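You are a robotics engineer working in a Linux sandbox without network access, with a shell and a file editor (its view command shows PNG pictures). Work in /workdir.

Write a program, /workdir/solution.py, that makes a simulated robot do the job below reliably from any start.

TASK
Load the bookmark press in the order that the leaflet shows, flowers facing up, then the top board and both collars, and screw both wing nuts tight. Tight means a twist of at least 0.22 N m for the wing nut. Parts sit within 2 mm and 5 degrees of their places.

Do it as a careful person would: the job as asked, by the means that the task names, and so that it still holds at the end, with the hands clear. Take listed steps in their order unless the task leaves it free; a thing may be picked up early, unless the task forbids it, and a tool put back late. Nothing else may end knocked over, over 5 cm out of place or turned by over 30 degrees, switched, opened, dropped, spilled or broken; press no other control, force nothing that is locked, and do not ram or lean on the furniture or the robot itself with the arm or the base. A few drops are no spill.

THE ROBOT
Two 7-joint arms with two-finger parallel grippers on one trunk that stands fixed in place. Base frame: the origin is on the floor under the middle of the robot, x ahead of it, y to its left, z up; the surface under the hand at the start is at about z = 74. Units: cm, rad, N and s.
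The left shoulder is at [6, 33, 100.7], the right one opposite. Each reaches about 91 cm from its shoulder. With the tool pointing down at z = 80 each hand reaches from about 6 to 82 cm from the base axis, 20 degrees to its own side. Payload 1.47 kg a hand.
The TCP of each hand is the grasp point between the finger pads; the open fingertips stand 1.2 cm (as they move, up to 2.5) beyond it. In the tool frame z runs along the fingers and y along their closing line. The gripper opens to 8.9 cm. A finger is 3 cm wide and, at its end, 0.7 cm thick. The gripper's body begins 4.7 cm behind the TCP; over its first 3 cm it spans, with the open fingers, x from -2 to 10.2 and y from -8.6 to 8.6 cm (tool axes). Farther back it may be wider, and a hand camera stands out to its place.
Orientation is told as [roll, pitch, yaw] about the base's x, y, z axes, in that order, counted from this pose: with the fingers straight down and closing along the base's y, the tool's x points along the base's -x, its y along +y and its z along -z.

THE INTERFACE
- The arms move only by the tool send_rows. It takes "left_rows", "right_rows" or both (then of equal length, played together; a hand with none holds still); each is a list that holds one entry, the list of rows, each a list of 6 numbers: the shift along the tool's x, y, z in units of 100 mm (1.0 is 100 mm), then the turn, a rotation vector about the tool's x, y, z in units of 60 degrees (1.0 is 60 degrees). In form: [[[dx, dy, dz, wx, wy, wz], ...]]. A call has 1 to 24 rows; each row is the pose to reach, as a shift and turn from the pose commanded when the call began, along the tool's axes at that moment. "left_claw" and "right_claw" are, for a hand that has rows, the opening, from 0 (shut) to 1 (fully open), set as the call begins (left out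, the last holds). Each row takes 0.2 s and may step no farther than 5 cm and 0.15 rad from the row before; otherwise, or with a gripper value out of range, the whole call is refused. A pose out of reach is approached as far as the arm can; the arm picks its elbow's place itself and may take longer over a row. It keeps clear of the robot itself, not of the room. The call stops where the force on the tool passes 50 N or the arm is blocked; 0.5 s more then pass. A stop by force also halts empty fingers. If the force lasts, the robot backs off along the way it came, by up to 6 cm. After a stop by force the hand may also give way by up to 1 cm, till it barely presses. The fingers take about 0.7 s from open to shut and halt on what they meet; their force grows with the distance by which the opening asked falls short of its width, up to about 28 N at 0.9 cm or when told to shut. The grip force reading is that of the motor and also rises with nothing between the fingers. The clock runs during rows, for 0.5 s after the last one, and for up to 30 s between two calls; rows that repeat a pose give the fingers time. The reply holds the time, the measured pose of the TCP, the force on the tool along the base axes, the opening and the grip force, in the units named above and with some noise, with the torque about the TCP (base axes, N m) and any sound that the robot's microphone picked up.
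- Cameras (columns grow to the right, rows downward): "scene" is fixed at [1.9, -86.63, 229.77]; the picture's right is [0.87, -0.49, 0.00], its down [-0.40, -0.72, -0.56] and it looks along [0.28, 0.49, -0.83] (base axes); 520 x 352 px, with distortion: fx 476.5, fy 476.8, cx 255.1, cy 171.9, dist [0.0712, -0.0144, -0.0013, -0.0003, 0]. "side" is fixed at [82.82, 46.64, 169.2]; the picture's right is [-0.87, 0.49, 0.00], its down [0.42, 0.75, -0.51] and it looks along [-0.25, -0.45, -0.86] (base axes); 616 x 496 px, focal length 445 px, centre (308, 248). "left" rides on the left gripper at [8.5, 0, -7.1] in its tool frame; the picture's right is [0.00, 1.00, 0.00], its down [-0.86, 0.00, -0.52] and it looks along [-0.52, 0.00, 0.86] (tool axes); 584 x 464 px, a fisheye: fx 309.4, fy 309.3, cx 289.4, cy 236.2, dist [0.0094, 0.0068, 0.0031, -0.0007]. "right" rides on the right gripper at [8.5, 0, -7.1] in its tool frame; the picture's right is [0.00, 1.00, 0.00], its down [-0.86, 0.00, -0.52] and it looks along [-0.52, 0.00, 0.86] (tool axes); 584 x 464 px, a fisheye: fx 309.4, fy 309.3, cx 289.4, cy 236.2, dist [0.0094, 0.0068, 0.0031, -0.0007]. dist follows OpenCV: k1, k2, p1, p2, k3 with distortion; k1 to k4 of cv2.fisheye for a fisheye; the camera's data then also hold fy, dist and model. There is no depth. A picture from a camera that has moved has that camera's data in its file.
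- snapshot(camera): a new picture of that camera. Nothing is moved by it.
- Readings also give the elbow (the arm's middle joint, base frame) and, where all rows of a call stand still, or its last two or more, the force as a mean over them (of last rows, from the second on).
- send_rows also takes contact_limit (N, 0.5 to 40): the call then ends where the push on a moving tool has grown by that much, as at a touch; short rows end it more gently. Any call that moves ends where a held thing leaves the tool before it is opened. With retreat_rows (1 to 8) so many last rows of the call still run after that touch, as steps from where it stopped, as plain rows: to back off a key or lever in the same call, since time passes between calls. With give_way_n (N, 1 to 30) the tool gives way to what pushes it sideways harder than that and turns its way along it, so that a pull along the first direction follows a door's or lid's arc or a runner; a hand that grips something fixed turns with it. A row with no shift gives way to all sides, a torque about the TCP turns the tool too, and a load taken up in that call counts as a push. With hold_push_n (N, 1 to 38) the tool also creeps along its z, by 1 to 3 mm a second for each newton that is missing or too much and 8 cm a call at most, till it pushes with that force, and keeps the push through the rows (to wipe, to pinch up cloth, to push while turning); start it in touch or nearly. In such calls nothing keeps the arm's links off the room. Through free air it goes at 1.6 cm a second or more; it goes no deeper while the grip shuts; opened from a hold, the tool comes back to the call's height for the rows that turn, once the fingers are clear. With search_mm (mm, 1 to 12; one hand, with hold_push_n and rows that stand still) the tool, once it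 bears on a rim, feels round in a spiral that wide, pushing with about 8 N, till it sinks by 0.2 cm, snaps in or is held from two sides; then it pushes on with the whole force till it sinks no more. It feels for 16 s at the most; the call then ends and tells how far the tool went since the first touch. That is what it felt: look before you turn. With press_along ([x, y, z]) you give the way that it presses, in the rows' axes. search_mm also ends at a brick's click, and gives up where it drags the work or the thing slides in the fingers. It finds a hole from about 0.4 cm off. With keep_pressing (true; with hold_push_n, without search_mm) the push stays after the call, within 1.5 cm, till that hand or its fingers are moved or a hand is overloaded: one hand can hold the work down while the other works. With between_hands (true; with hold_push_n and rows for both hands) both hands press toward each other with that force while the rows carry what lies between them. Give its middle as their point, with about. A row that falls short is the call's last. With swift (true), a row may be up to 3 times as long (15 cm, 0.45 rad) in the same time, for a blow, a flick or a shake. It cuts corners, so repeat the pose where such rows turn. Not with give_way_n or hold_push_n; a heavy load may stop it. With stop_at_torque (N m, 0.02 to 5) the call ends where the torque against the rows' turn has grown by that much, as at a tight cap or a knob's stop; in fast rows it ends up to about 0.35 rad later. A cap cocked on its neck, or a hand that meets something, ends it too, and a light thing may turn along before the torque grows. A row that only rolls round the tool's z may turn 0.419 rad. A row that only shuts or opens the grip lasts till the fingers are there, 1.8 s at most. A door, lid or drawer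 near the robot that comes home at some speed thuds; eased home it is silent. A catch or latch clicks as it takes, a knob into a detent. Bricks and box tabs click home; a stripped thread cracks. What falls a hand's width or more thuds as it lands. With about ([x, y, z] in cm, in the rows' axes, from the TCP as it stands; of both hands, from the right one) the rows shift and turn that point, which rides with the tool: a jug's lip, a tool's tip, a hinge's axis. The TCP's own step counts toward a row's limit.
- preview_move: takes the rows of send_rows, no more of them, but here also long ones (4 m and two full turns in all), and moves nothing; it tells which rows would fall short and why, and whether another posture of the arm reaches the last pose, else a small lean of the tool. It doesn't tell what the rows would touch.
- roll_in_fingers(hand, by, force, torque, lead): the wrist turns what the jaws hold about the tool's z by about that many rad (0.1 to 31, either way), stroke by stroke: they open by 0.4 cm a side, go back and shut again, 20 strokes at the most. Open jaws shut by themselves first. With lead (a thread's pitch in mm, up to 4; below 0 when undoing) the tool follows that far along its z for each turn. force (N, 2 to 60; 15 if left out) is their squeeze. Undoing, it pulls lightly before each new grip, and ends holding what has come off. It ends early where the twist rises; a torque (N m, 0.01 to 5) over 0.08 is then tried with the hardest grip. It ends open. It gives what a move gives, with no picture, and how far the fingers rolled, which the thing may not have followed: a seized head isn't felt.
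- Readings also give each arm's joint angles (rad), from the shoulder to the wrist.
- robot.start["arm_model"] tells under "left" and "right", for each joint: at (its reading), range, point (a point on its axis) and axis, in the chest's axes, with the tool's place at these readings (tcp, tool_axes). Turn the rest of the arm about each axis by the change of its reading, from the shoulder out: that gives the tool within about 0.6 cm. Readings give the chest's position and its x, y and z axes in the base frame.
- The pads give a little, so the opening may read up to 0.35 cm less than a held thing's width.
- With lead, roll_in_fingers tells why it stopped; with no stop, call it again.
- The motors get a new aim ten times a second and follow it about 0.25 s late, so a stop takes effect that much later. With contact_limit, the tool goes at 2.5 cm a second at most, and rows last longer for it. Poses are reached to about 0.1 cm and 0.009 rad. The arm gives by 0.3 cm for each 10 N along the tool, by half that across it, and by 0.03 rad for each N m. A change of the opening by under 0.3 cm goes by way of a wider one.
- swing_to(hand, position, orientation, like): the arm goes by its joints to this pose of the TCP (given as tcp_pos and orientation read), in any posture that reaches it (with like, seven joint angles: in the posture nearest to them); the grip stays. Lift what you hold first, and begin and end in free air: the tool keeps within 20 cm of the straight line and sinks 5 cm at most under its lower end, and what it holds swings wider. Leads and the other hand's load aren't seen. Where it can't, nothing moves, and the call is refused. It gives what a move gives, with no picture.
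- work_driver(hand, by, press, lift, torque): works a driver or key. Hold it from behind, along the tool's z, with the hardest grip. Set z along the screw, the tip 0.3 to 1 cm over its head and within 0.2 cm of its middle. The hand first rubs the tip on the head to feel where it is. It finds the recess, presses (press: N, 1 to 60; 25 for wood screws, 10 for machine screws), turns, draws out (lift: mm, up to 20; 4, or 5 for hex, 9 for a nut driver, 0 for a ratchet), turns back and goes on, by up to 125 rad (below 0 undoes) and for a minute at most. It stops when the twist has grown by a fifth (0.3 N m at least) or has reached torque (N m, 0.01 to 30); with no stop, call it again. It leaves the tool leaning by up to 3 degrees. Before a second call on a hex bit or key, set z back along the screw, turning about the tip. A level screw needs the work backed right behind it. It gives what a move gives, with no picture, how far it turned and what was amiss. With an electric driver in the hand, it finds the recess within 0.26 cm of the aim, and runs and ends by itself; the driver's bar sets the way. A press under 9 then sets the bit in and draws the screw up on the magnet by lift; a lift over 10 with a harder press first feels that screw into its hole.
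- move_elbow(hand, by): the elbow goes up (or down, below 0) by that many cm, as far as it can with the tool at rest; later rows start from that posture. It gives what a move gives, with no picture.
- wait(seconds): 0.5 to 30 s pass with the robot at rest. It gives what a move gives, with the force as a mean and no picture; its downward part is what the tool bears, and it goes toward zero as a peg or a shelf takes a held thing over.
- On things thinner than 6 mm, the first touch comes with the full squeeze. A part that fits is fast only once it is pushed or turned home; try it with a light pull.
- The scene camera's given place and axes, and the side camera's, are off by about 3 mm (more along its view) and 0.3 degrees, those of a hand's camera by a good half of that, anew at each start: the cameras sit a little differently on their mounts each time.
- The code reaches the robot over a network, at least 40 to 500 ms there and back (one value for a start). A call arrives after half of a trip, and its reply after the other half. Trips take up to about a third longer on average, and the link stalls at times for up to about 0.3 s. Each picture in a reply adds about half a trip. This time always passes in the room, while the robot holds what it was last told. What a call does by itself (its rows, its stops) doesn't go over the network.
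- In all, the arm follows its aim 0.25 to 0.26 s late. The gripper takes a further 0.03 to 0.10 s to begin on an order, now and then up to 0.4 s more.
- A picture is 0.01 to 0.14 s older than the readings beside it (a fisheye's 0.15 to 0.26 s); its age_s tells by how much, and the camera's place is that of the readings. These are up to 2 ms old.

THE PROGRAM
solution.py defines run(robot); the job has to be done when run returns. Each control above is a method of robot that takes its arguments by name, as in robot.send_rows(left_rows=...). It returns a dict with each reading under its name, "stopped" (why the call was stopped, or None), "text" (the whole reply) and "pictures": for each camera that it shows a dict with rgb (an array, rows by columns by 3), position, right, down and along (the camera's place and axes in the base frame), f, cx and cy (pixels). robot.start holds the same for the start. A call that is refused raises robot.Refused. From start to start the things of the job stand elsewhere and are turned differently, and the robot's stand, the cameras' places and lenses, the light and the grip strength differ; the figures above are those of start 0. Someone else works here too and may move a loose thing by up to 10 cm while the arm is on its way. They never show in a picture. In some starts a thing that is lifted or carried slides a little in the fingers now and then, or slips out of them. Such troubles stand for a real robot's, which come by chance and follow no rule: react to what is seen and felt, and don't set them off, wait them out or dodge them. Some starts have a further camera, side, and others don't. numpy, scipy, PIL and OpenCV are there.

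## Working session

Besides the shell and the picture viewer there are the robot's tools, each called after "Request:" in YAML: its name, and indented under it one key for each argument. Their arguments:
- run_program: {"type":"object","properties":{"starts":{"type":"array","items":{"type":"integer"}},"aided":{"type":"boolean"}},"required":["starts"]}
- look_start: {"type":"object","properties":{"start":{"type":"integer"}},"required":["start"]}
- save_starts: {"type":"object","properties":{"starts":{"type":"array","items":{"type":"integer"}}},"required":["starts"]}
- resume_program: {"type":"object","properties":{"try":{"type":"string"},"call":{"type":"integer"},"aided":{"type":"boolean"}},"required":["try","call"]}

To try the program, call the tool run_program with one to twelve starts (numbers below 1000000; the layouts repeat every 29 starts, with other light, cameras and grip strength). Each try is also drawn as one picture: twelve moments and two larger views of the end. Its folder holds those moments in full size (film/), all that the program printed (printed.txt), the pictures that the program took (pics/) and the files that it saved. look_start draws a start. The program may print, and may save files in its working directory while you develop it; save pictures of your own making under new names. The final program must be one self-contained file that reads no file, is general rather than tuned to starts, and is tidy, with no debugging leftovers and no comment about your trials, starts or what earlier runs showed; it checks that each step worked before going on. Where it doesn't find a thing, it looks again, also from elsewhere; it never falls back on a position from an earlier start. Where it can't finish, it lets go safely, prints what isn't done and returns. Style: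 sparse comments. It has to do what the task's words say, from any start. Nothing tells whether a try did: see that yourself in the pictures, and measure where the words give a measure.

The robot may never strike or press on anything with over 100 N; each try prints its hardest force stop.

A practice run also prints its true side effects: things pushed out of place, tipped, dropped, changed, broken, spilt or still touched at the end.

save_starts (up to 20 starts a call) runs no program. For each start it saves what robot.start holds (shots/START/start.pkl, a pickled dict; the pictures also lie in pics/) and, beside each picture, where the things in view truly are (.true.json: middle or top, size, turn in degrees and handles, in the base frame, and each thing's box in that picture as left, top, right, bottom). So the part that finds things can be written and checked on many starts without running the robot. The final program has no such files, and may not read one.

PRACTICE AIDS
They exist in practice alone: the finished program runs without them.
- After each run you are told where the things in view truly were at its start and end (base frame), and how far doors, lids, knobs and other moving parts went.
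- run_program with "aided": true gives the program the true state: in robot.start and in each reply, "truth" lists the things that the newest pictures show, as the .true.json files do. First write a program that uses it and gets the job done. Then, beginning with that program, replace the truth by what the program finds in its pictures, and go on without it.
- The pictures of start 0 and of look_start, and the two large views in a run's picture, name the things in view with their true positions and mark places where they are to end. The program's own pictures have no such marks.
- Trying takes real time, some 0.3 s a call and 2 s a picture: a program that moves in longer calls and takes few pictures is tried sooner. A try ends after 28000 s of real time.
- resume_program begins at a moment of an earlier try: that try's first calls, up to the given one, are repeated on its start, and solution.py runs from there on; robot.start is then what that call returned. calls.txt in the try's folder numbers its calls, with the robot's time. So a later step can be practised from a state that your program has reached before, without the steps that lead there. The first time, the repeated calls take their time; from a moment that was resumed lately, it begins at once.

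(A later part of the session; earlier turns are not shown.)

View /workdir/view/a.png

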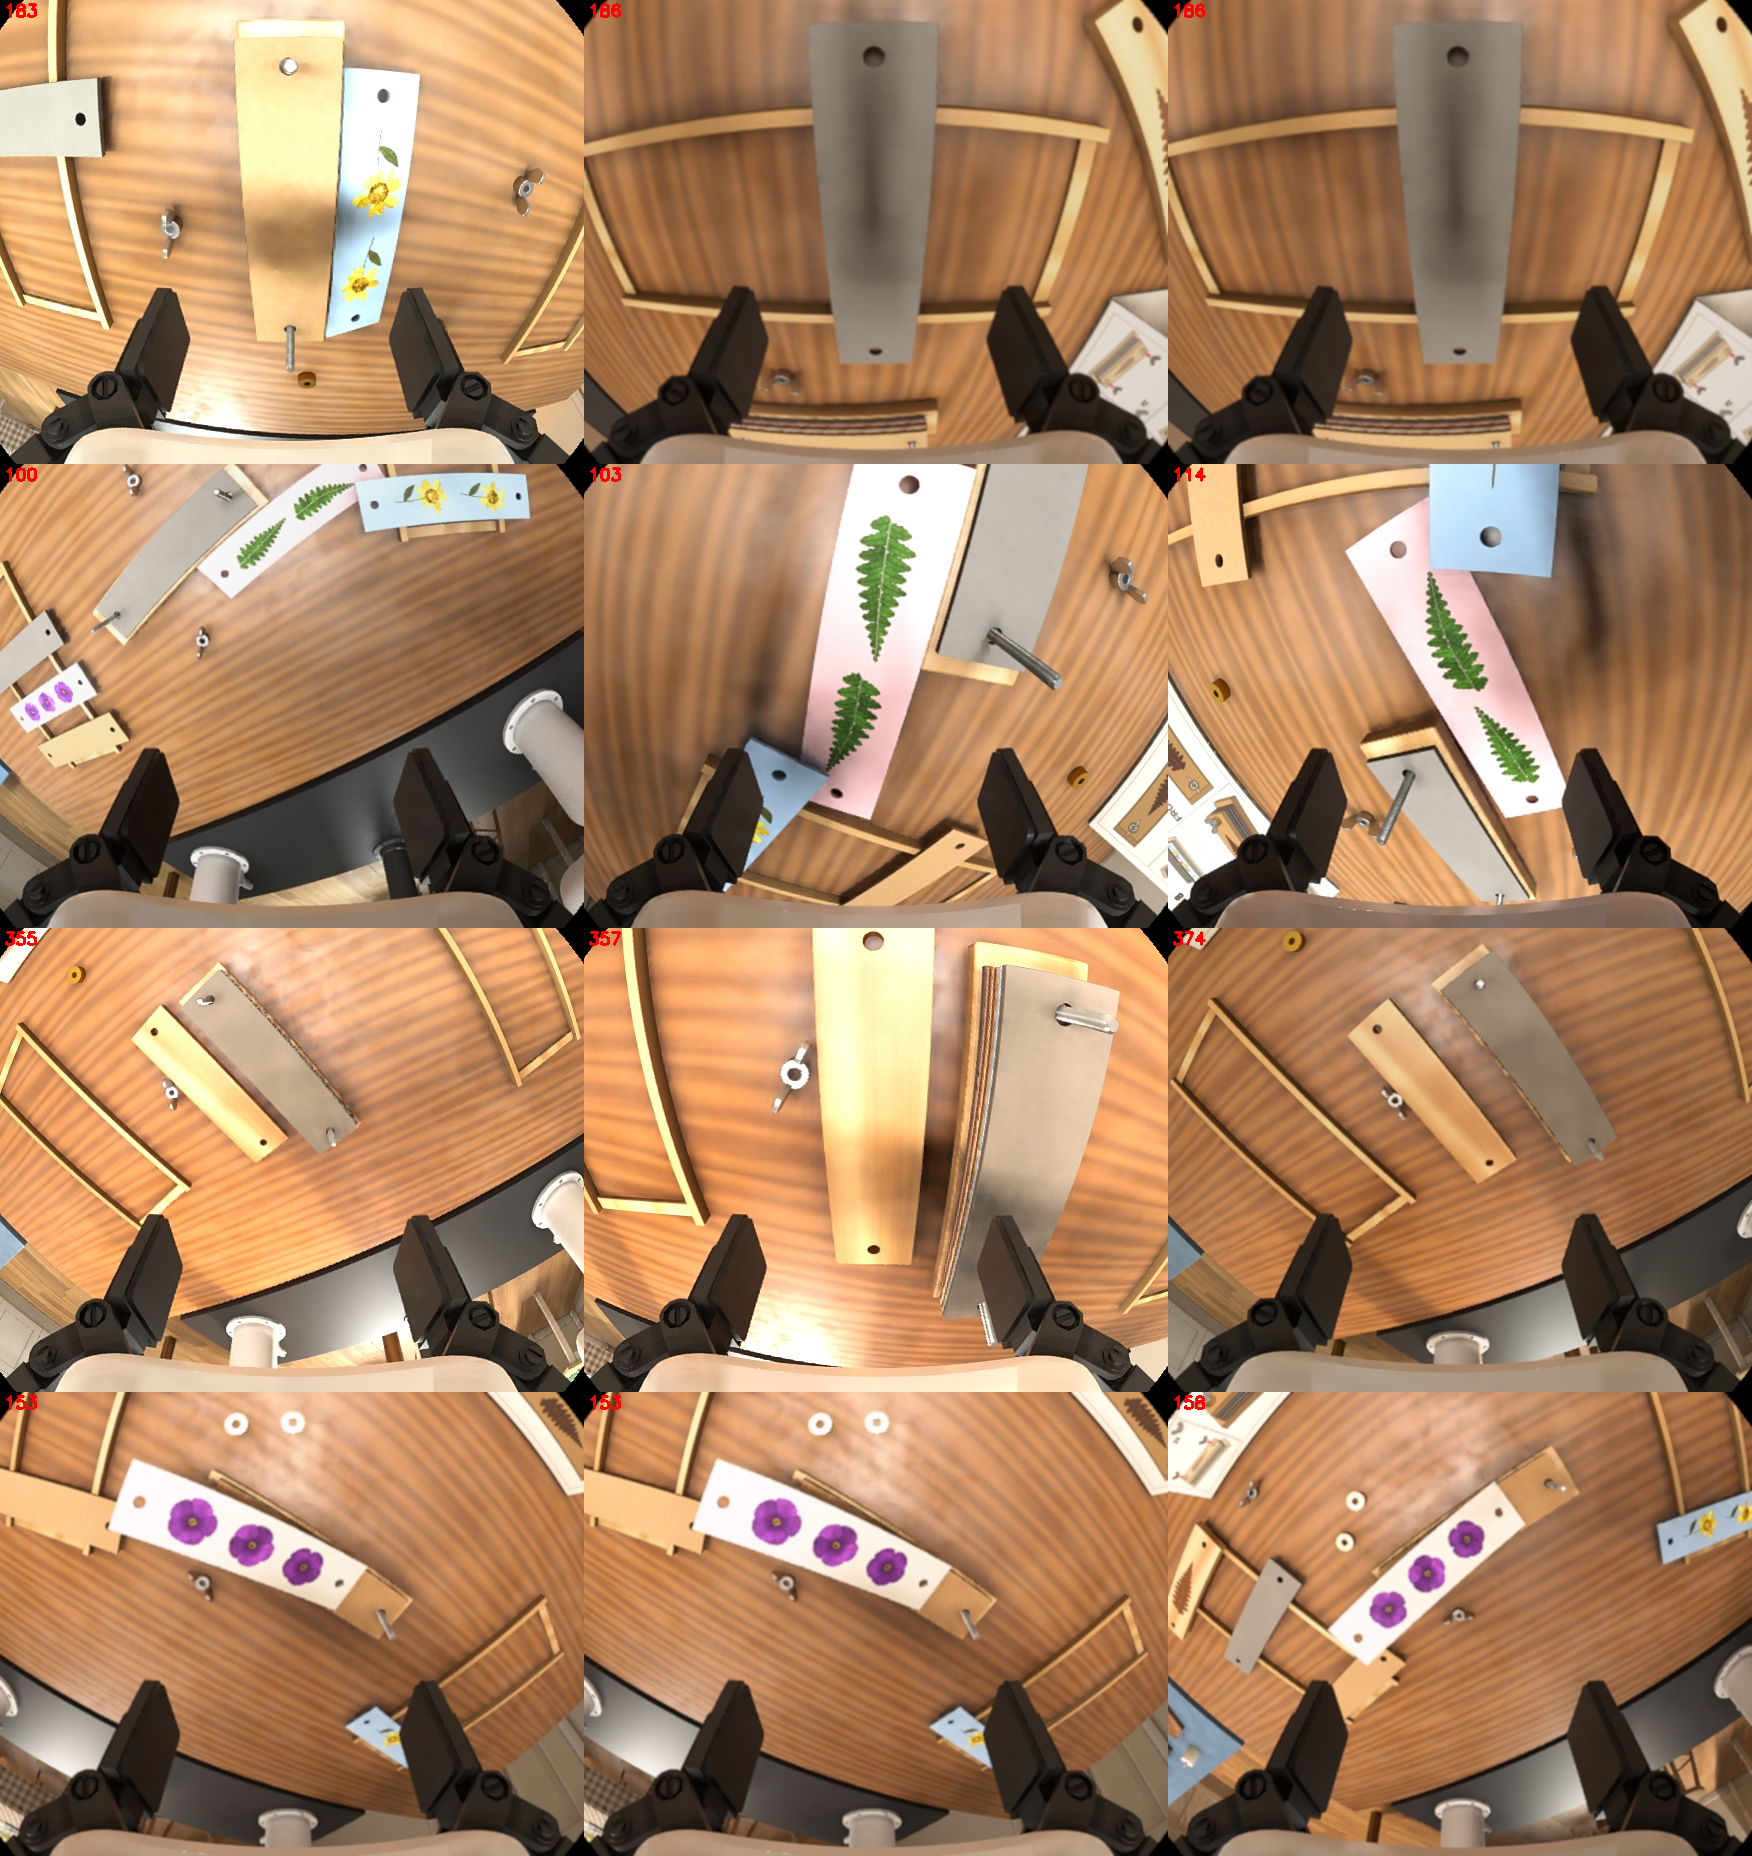

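```bash
cd /workdir && cat runs/01[5-8]*/log.txt | grep -E "\] lid " | awk '{print $3, $NF}' | sort | uniq -c; sed -n '/^\[170\] shove/,/^\[186\]/p' runs/018_start231/log.txt | grep -E "contact|shove|seen" | cut -c1-190; sed -n '/^\[155\] shove/,/^\[173\]/p' runs/018_start221/log.txt | grep -E "contact|shove|seen" | cut -c1-190; sed -n '/== 203/,/== 213/p;/== 217/,/== 221/p;/== 227/,/== 231/p' /tmp/o.txt | grep -v "fetch" | cut -c1-120
```

```text
      2 base None
      3 base card
      3 blue None
     43 blue blue
      6 blue card
     62 board board
     11 board card
      8 board felt
     11 card None
     73 card card
      2 card felt
      6 card pink
      4 card white
      9 felt None
      6 felt blue
     83 felt felt
      3 pink None
      8 pink felt
     40 pink pink
      2 white None
      2 white card
     42 white white
[170] shove pink [56.884 -0.605 74.   ] 0.000 7.000 -1.000 0.000 1.570 left [54.589  6.008 74.   ]
[174] seen pink [56.855 -0.631 73.996] [-0.029 -0.026 -0.003] dyaw 0.001 tilt 0.001 {0:1.000 1:1.000 2:1.000 4:1.000 5:1.000}
[177]  mv l 6 [ 60.99 -12.53  76.45] err [-0.02 -0.02  0.29] op 0.00 F [0.5 0.7 0.1] Tz -0.03 sag 0.89 J7 -1.89 {contact_limit:2} stopped in row 6 (left hand): the force on the tool changed 
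[178]  mv l 24 [59.46 -8.01 76.74] err [ 0.84 -2.39  0.19] op 0.00 F [-0.2 -0.2  3.1] Tz -0.02 sag 0.78 J7 -1.81 {contact_limit:8} stopped in row 16 (left hand): the force on the tool change
[155] shove card [49.926  5.806 73.987] 0.000 10.000 -1.000 0.000 1.570 right [59.702  7.912 74.   ]
[160] seen card [49.96   5.809 73.997] [0.034 0.002 0.01 ] dyaw 0.003 tilt 0.001 {0:1.000 1:1.000 2:0.138 4:1.000 5:1.000}
[163]  mv r 6 [37.61  3.27 76.42] err [-0.07  0.1   0.26] op 0.00 F [-0.6  0.1 -0.1] Tz 0.00 sag 0.25 J7 -0.63 {contact_limit:2} stopped in row 6 (right hand): the force on the tool changed 
[164]  mv r 24 [40.57  3.8  76.6 ] err [-6.75 -1.44  0.08] op 0.00 F [ 0.1 -0.1  0. ] Tz -0.01 sag 0.26 J7 -0.67 {contact_limit:8} stopped in row 10 (right hand): the force on the tool chang
== 203
[55] INJECT pink [46.6 -3.0 83.6] base [-0.4 -3.8 9.6] yaw -0.2
[68] searched pink [(([46.9, -4.5, 75.1]), (0.3), (0.9))]
[98] INJECT card [46.5 4.4 83.5] base [1.8 3.3 9.5] yaw 0.1
[110] searched card [(([ 59.0, -28.9, 75.1]), (0.0), 6.9), (([45.8, 5.6 , 75.2]), (0.4), (0.9))]
[110] shove card [45.8 5.6 75.2] 0.4 10.0 -1.0 0.0 1.5 right [55.3 8.8 74. ]
[130] searched card [(([ 59.0, -28.9, 75.1]), (0.0), 6.9), (([53.0, 8.9, 73.9]), (0.0), (0.9))]
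[204] caught -0.1 [ 0.0 0.0 -0.0] [-0. 0. -0.]
[210] caught -0.0 [ 0.0 0.0 -0.0] [-0. 0.0 -0. ]
[270] INJECT blue [45.1 -6.9 83.6] base [-3.0 -6.9 9.6] yaw -0.4
[278] searched blue [(([44.4, -8.3, 74. ]), (0.0), (1.0))]
[317] INJECT board [48.6 3.1 83.7] base [3.4 1.4 9.7] yaw 0.1
[329] searched board [(([45.9, 6.6, 74.1 ]), (0.0), (0.8))]
[329] drag board [45.9 6.6 74.1 ] 0.0 0.0 3.0 1.1 0.0 0 0.0 left [47.0 9.3 74. ] 0.3
[345] searched board [(([46.9, 9.3, 74.1]), (0.0), (1.0))]
== 205
[86] INJECT pink [63.0 -9.8 83.7 ] base [-7.1 -1.1 9.7 ] yaw -0.6
[100] searched pink [(([64.7, -8.7, 79.1]), (0.5), 1.0)]
[143] INJECT card [65.0 -8.2 83.6] base [-5.0 -2.4 9.6] yaw -0.5
[151] searched card [(([48.5, 23.4, 75.2 ]), (0.0), 4.8), (([66.0, -7.4, 78.5]), (0.4), (0.9))]
[199] INJECT white [62.5 3.0 83.6] base [4.9 3.2 9.6] yaw 0.0
[208] searched white [(([62.0, 2.9, 75.7]), (0.7), (0.9))]
[208] shove white [62.0 2.9 75.7] 0.7 4.0 1.0 0.7 0 left [60.8 -0.8 74. ]
[226] searched white [(([59.2, -0.6 , 74.8]), (0.3), (0.9))]
[226] shove white [59.2 -0.6 74.8] 0.3 10.0 1.0 1.4 1.5 right [ 56.2 -10.2 74. ]
[243] searched white [(([57.0, -6.5, 74. ]), (0.0), (0.9))]
[243] shove white [57.0 -6.5 74. ] 0.0 4.0 -1.0 0.0 0 left [58.2 -2.7 74. ]
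[258] searched white [(([58.3, -2.3, 74.0]), (0.0), (0.9))]
[258] shove white [58.3 -2.3 74.0] 0.0 7.0 -1.0 0.0 1.5 right [60.3 4.3 74. ]
[274] searched white [(([58.9, -0.6, 73.9]), (0.0), (0.9))]
[274] drag white [58.9 -0.6 73.9] 0.0 0.0 3.0 1.9 0.0 0 0.0 left [57.8 2.1 74. ] 1.2
[290] searched white [(([58.0, 1.0, 73.9]), (0.0), (1.0))]
[290] shove white [58.0 1.0 73.9] 0.0 10.0 1.0 1.4 1.5 right [55.0 -8.5 74. ]
[308] searched white [(([56.6, -3.8, 73.9]), (0.0), (1.0))]
[308] shove white [56.6 -3.8 73.9] 0.0 10.0 -1.0 0.7 1.5 right [59.5 5.7 74. ]
[327] searched white [(([57.4, -1.4, 73.9]), (0.0), (1.0))]
[327] drag white [57.4 -1.4 73.9] 0.0 0.0 3.0 1.5 0.0 0 0.0 left [57.4 1.5 74. ] 1.2
[343] searched white [(([57.0, 0.2, 73.9]), (0.0), (1.0))]
[366] INJECT card [61.2 2.2 83.6] base [3.9 4.2 9.6] yaw 0.0
[376] searched card [(([60.7 , 2.3 , 75.2]), (0.5), (0.9))]
[376] drag card [60.7 2.3 75.2] 0.5 0.0 3.0 2.3 0.0 0 0.0 left [58.6 4.4 74. ] 1.2
[393] searched card [(([60.7, 2.3, 75.1]), (0.5), (0.9))]
== 206
[55] INJECT pink [40.2 9.0 83.7] base [-4.8 6.0 9.7] yaw 0.5
[64] searched pink [(([40.2, 9.6 , 75.4 ]), (0.1), (0.9))]
[94] INJECT card [42.0 9.9 83.6] base [-6.2 4.7 9.6] yaw -0.2
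[102] searched card [(([39.8 , 44.5 , 75.2]), (0.0), 3.7), (([41.8, 9.8, 75.5]), (0.3), (0.9))]
[128] INJECT white [40.4 23.5 83.6] base [-0.6 -7.7 9.6] yaw 0.4
[136] searched white [(([39.9, 24.3, 74.0]), (0.0), (1.0))]
== 207
[39] INJECT felt [48.2 5.8 83.4] base [ 2.7 -5.3 9.4] yaw 0.2
[48] searched felt [(([59.4, 37.0, 75.1]), (0.0), 6.9), (([48.0, 6.7, 75.0]), (0.2), (0.9))]
[90] INJECT card [47.8 3.5 83.5] base [ 2.2 -7.6 9.5] yaw 0.3
[99] searched card [(([42.9, 37.0, 75.2]), (0.0), 4.7), (([47.8, 3.9, 74.7]), (0.3), (0.9))]
[99] shove card [47.8 3.9 74.7] 0.3 10.0 1.0 0.0 -1.5 left [38.0 2.1 74. ]
[109] shove card [47.8 3.9 74.8] 0.3 10.0 1.0 0.0 -1.5 left [38.0 2.0 74. ]
[114] shove card [47.7 4.0 74.7] 0.3 10.0 1.0 0.0 -1.5 left [37.9 2.1 74. ]
[130] searched card [(([42.9, 37.0, 75.2]), (0.0), 4.7), (([42.2 , 2.4, 73.9]), (0.0), (1.0))]
[130] shove card [42.2 2.4 73.9] 0.0 7.0 -1.0 0.0 -1.5 left [49.0 3.8 74. ]
[132] shove card [42.2 2.6 73.6] 0.0 7.0 -1.0 0.0 -1.5 left [49.1 4.0 74. ]
[148] searched card [(([42.9, 37.0, 75.2]), (0.0), 4.7), (([46.7, 3.3, 73.9 ]), (0.0), (1.0))]
[171] INJECT white [47.2 18.5 83.7] base [1.5 7.3 9.7] yaw 0.4
[179] searched white [(([46.3, 19.9, 73.9 ]), (0.0), (1.0))]
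[209] INJECT card [45.1 17.2 83.6 ] base [-0.5 5.9 9.6 ] yaw 0.3
[217] searched card [(([44.7, 18.3, 73.9 ]), (0.0), (0.9))]
[217] shove card [44.7 18.3 73.9 ] 0.0 10.0 -1.0 0.0 1.5 left [54.7 19.4 74. ]
[223] shove card [44.9 18.2 73.9] 0.0 10.0 -1.0 0.0 1.5 left [54.8 19.3 74. ]
[239] searched card [(([45.0, 18.3, 73.9]), (0.0), (1.0))]
[249] drag card [45.0 18.3 73.9] 0.0 0.0 3.0 0.3 0.0 0 0.0 right [47.8 19.4 74. ] 0.1
[267] searched card [(([47.7, 19.4, 73.9]), (0.0), (0.9))]
[310] INJECT felt [48.3 16.4 83.6] base [2.5 5.1 9.6] yaw 0.3
[318] searched felt [(([47.6, 17.9, 74.7]), (0.2), (0.9))]
== 213
== 217
[58] caught -0.1 [ 0.0 -0.0 -0.0] [ 0. 0. -0.]
[109] INJECT card [47.1 -5.4 83.5] base [1.6 7.5 9.5] yaw -0.3
[118] searched card [(([47.4, -4.8, 73.9 ]), (0.0), (0.9))]
== 219
[55] mv r 15 [46.5 -5.2 85.6] err [0.1 0.2 0.1] op 0.0 F [-0.5 0.8 0.8] Tz -0.0 sag 0.0 J7 1.3 stopped in row 15 (right 
[62] searched pink [(([47.8, -3.8, 76.0]), (0.0), (0.9))]
[120] INJECT white [46.1 8.4 83.7] base [ 0.8 -7.3 9.7] yaw 0.5
[128] searched white [(([46.9, 9.8 , 73.9]), (0.0), (1.0))]
[152] INJECT card [46.0 -1.7 83.4] base [-3.2 1.9 9.4] yaw -0.1
[165] searched card [(([45.8, -2.2, 77.0]), (0.0), (0.9))]
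[219] INJECT felt [47.3 5.8 83.9] base [-1.3 -5.4 9.9] yaw 0.3
[227] searched felt [(([47.0, 8.9, 74.0]), (0.0), (0.9))]
[227] shove felt [47.0 8.9 74.0] 0.0 10.0 1.0 0.0 -1.5 left [56.7 6.7 74. ]
[233] shove felt [47.0 8.7 73.9] 0.0 10.0 1.0 0.0 -1.5 left [56.8 6.6 74. ]
[249] searched felt [(([56.0, 6.8, 73.9]), (0.0), (0.9))]
[279] INJECT board [48.5 5.2 82.5] base [-2.6 -5.3 8.5] yaw -0.0
[287] searched board [(([48.8, 6.1, 74.0]), (0.0), (0.9))]
[287] shove board [48.8 6.1 74.0] 0.0 10.0 1.0 0.0 -1.5 left [57.6 1.4 74. ]
[304] searched board [(([57.4, 1.6, 74.0]), (0.0), (0.9))]
== 221
== 227
[40] INJECT felt [53.3 -3.0 83.7] base [ 2.3 -5.5 9.8 ] yaw -0.1
[49] searched felt [(([66.6, 21.9, 75.2]), (0.0), 4.9), (([53.1, -2.3, 75.0]), (0.2), (0.9))]
[76] INJECT pink [51.0 -1.2 83.5] base [ 0.1 -3.8 9.5] yaw -0.1
[89] searched pink [(([51.1, -1.5, 75.3]), (0.4), (0.9))]
[89] shove pink [51.1 -1.5 75.3] 0.4 10.0 1.0 -0.7 -1.5 left [41.1 -1.2 74. ]
[106] searched pink [(([43.2, -3.1 , 73.9]), (0.0), (0.9))]
[159] INJECT white [52.2 5.6 83.8] base [1.1 3.1 9.8] yaw -0.2
[171] searched white [(([52.7, 6.9, 75.5]), (0.6), (0.9))]
[171] shove white [52.7 6.9 75.5] 0.6 10.0 -1.0 -0.7 -1.5 left [42.7 7.0 74. ]
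[189] searched white [(([45.7, 8.1, 74. ]), (0.0), (0.9))]
[189] shove white [45.7 8.1 74. ] 0.0 10.0 -1.0 0.0 1.5 left [55.7 8.0 74. ]
[206] searched white [(([48.0, 8.0, 73.9]), (7.2e-05), (0.9))]
[206] shove white [48.0 8.0 73.9] 0.0 10.0 -1.0 0.0 1.5 left [58.0 8.0 74. ]
[223] searched white [(([49.0, 8.1, 73.9]), (0.0), (0.9))]
[223] drag white [49.0 8.1 73.9] 0.0 -6.0 3.0 2.7 0.0 0 0.0 right [40.2 9.2 74. ] 0.0
[241] searched white [(([45.0 , 8.4, 74.0]), (0.0), (1.0))]
[241] drag white [45.0 8.4 74.0] 0.0 0.0 3.0 2.7 0.0 0 0.0 right [42.2 9.6 74. ] -0.0
[259] searched white [(([43.5, 9.0, 74.0 ]), (0.0), (1.0))]
[312] INJECT blue [50.3 -1.4 83.6] base [-0.6 -3.8 9.6] yaw -0.1
[325] searched blue [(([49.7, -1.7 , 75.8 ]), (0.7), (0.9))]
[325] drag blue [49.7 -1.7 75.8 ] 0.7 0.0 7.0 3.5 0.0 0.3 0.0 left [43.3 -4.4 74. ] -0.0
[342] searched blue [(([49.6, -1.7, 75.8]), (0.7), (0.9))]
[342] shove blue [49.6 -1.7 75.8] 0.7 10.0 1.0 -0.7 -1.5 left [39.6 -1.7 74. ]
[361] searched blue [(([42.6, -3.3, 73.9]), (0.0), (1.0))]
[408] INJECT felt [55.7 8.5 83.6] base [4.6 6.0 9.6] yaw -0.5
== 231
```

```bash
cd /workdir && wc -l src/*.py && cat src/a_head.py && cat dev/x_lean.py
```

```text
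  154 src/a_head.py
  466 src/b_see.py
  261 src/c_arm.py
  844 src/d_job.py
 1725 total
"""Loads the bookmark press and screws its wing nuts tight. Units: cm, rad, N."""
import contextlib
import functools
import itertools

import cv2
import numpy as np
from scipy.spatial.transform import Rotation

TABLE = 74.0
ORDER = ("felt", "pink", "card", "white", "card", "blue", "felt", "board")
SIZE = {
    "base": (23.0, 5.8, 1.6), "board": (20.6, 5.2, 1.2), "felt": (20.6, 5.2, 0.5),
    "card": (20.6, 5.2, 0.4), "pink": (20.6, 5.2, 0.3), "white": (20.6, 5.2, 0.3),
    "blue": (20.6, 5.2, 0.3), "collar": (2.0, 2.0, 1.0), "nut": (3.8, 1.5, 2.1),
    "rest": (13.2, 33.0, 1.2),
}
STUD_X, STUD_R, STUD_TOP, TIP_R, HOLE_R = 8.8, 0.3, 7.3, 0.225, 0.425
TIP_Z = TABLE + STUD_TOP
HUB_R, HUB_TOP, LEAD_IN, PITCH = 0.735, 0.88, 0.25, 0.1
RAIL_TOP, RAIL_X, SLOTS = 1.2, 6.2, (-12.3, -4.1, 4.1, 12.3)
FULL_OPENING = 8.86
TIGHT = 0.36
UP = np.array([0.0, 0.0, 1.0])


class Trouble(Exception):
    """A step that could not be done."""


class Lost(Exception):
    """A part is not where it should be; the argument is where it was last known."""


class Unreached(Exception):
    """An arm did not get to a pose that was thought to be within its reach."""


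def vec(*values):
    return np.array(values, float)


def norm(v):
    return np.linalg.norm(v, axis=-1)


def rot(*v):
    return Rotation.from_rotvec(v).as_matrix()


def rotvec(R):
    return Rotation.from_matrix(R).as_rotvec()


def rot_onto(a, b):
    """The least rotation that takes the unit vector a to b."""
    axis = np.cross(a, b)
    return rot(*axis / (norm(axis) + 1e-12) * np.arctan2(norm(axis), a @ b))


def wrap(angle, period=2 * np.pi):
    return (angle + period / 2) % period - period / 2


def heading(angle):
    return vec(np.cos(angle), np.sin(angle), 0)


def grid(*axes):
    return np.stack(np.meshgrid(*axes, indexing="ij"), -1).reshape(-1, len(axes)).astype(float)


def either_way(*sizes):
    return [0.0] + [sign * size for size in sizes for sign in (1, -1)]


class Pose:
    def __init__(self, p, R=np.eye(3)):
        self.p, self.R = np.array(p, float), R

    def __mul__(self, other):
        return Pose(self.at(other.p), self.R @ other.R)

    def at(self, points):
        return np.asarray(points) @ self.R.T + self.p

    def local(self, points):
        return (np.asarray(points) - self.p) @ self.R

    def inv(self):
        return Pose(-self.p @ self.R, self.R.T)

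    def moved(self, shift):
        return Pose(self.p + shift, self.R)

    def raised_to(self, z):
        return Pose([self.p[0], self.p[1], z], self.R)

    @property
    def yaw(self):
        return np.arctan2(self.R[1, 0], self.R[0, 0])

    @property
    def tilt(self):
        return np.arccos(min(1.0, abs(self.R[2, 2])))


def level(x, y, z, yaw=0.0):
    return Pose([x, y, z], rot(0, 0, yaw))


def pointing_down(p, head, lean=0.0, roll=0.0):
    """Tool pose with its camera toward `head` and its fingers leaning that way."""
    return Pose(p, rot(0, 0, head) @ rot(0, -lean, 0) @ rot(np.pi + roll, 0, 0))


def trail(pose, x, *legs):
    """The poses of a flat part that is drawn along by the point x of its middle line, its far end trailing."""
    poses, (p, yaw) = [pose], (pose.at([x, 0, 0]), pose.yaw)
    for leg in legs:
        count = round(20 * norm(leg) / sum(map(norm, legs)))
        for _ in range(count):
            p, yaw = p + leg / count, yaw + (x and leg / count @ heading(yaw + np.pi / 2) / (x + 10 * np.sign(x)))
            poses.append(level(*p - x * heading(yaw), yaw))
    return poses


def fingertip(opening):
    return np.interp(opening, [0, 1.1, 2.2, 3.63, 5.32, 6.65, 8.88], [2.46, 2.53, 2.52, 2.43, 2.22, 1.94, 1.22])


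class Thing:
    """A part, posed by the middle of its underside."""

    def __init__(self, kind, pose, score=0.0):
        self.kind, self.pose, self.score = kind, pose, score

    @property
    def size(self):
        return SIZE[self.kind]

    @property
    def small(self):
        return self.kind in ("collar", "nut")

    def body(self, step=0.6, grow=0.0):
        length, width, height = self.size
        axes = [np.linspace(-d / 2 - grow, d / 2 + grow, int(d / step) + 2) for d in (length, width)]
        return self.pose.at(grid(*axes, [0, height]))

    def covers(self, point, grow=0.0):
        return (abs(self.pose.local(point)[..., :2]) < np.array(self.size[:2]) / 2 + grow).all(-1)


_RNG = {}
def _start_no():
    import re
    m = re.search(r'start(\d+)', os.getcwd())
    return int(m.group(1)) if m else 1
_fetch = Job.fetch
def fetch(self, kind):
    if kind == 'collar': raise Trouble('test ends')
    arm = _fetch(self, kind); key = len(self.layers); n = _start_no()
    rng = _RNG.setdefault('rng', np.random.default_rng(n))
    if key not in _RNG:
        _RNG[key] = 1
        if rng.random() < 0.6:
            goal = self.seat_for(arm, kind, arm.held.pose).raised_to(TIP_Z + 0.9) * arm.held.pose.inv()
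            way = [arm.aim]
            for c in self.route(arm, goal): way += arm.steps(way[-1], c, 2.0)
            far = rng.uniform(2.5, 8.5)
            k = next((i for i, w in enumerate(way) if i > 1 and norm((w.p - goal.p)[:2]) < far + 1), len(way) - 1)
            arm.play(way[1:k + 1]); where = (arm.pose * arm.held.pose)
            debug('INJECT', kind, where.p, 'base', self.base.pose.local(where.p), 'yaw', wrap(where.yaw - self.base.pose.yaw, np.pi))
            arm.held = None
            arm.play((way[k + 1:] + way[-1:] * 3)[:2], opening=8.8); arm.set_jaws(0)
            raise Lost(arm.pose.p)
    return arm
Job.fetch = fetch
```

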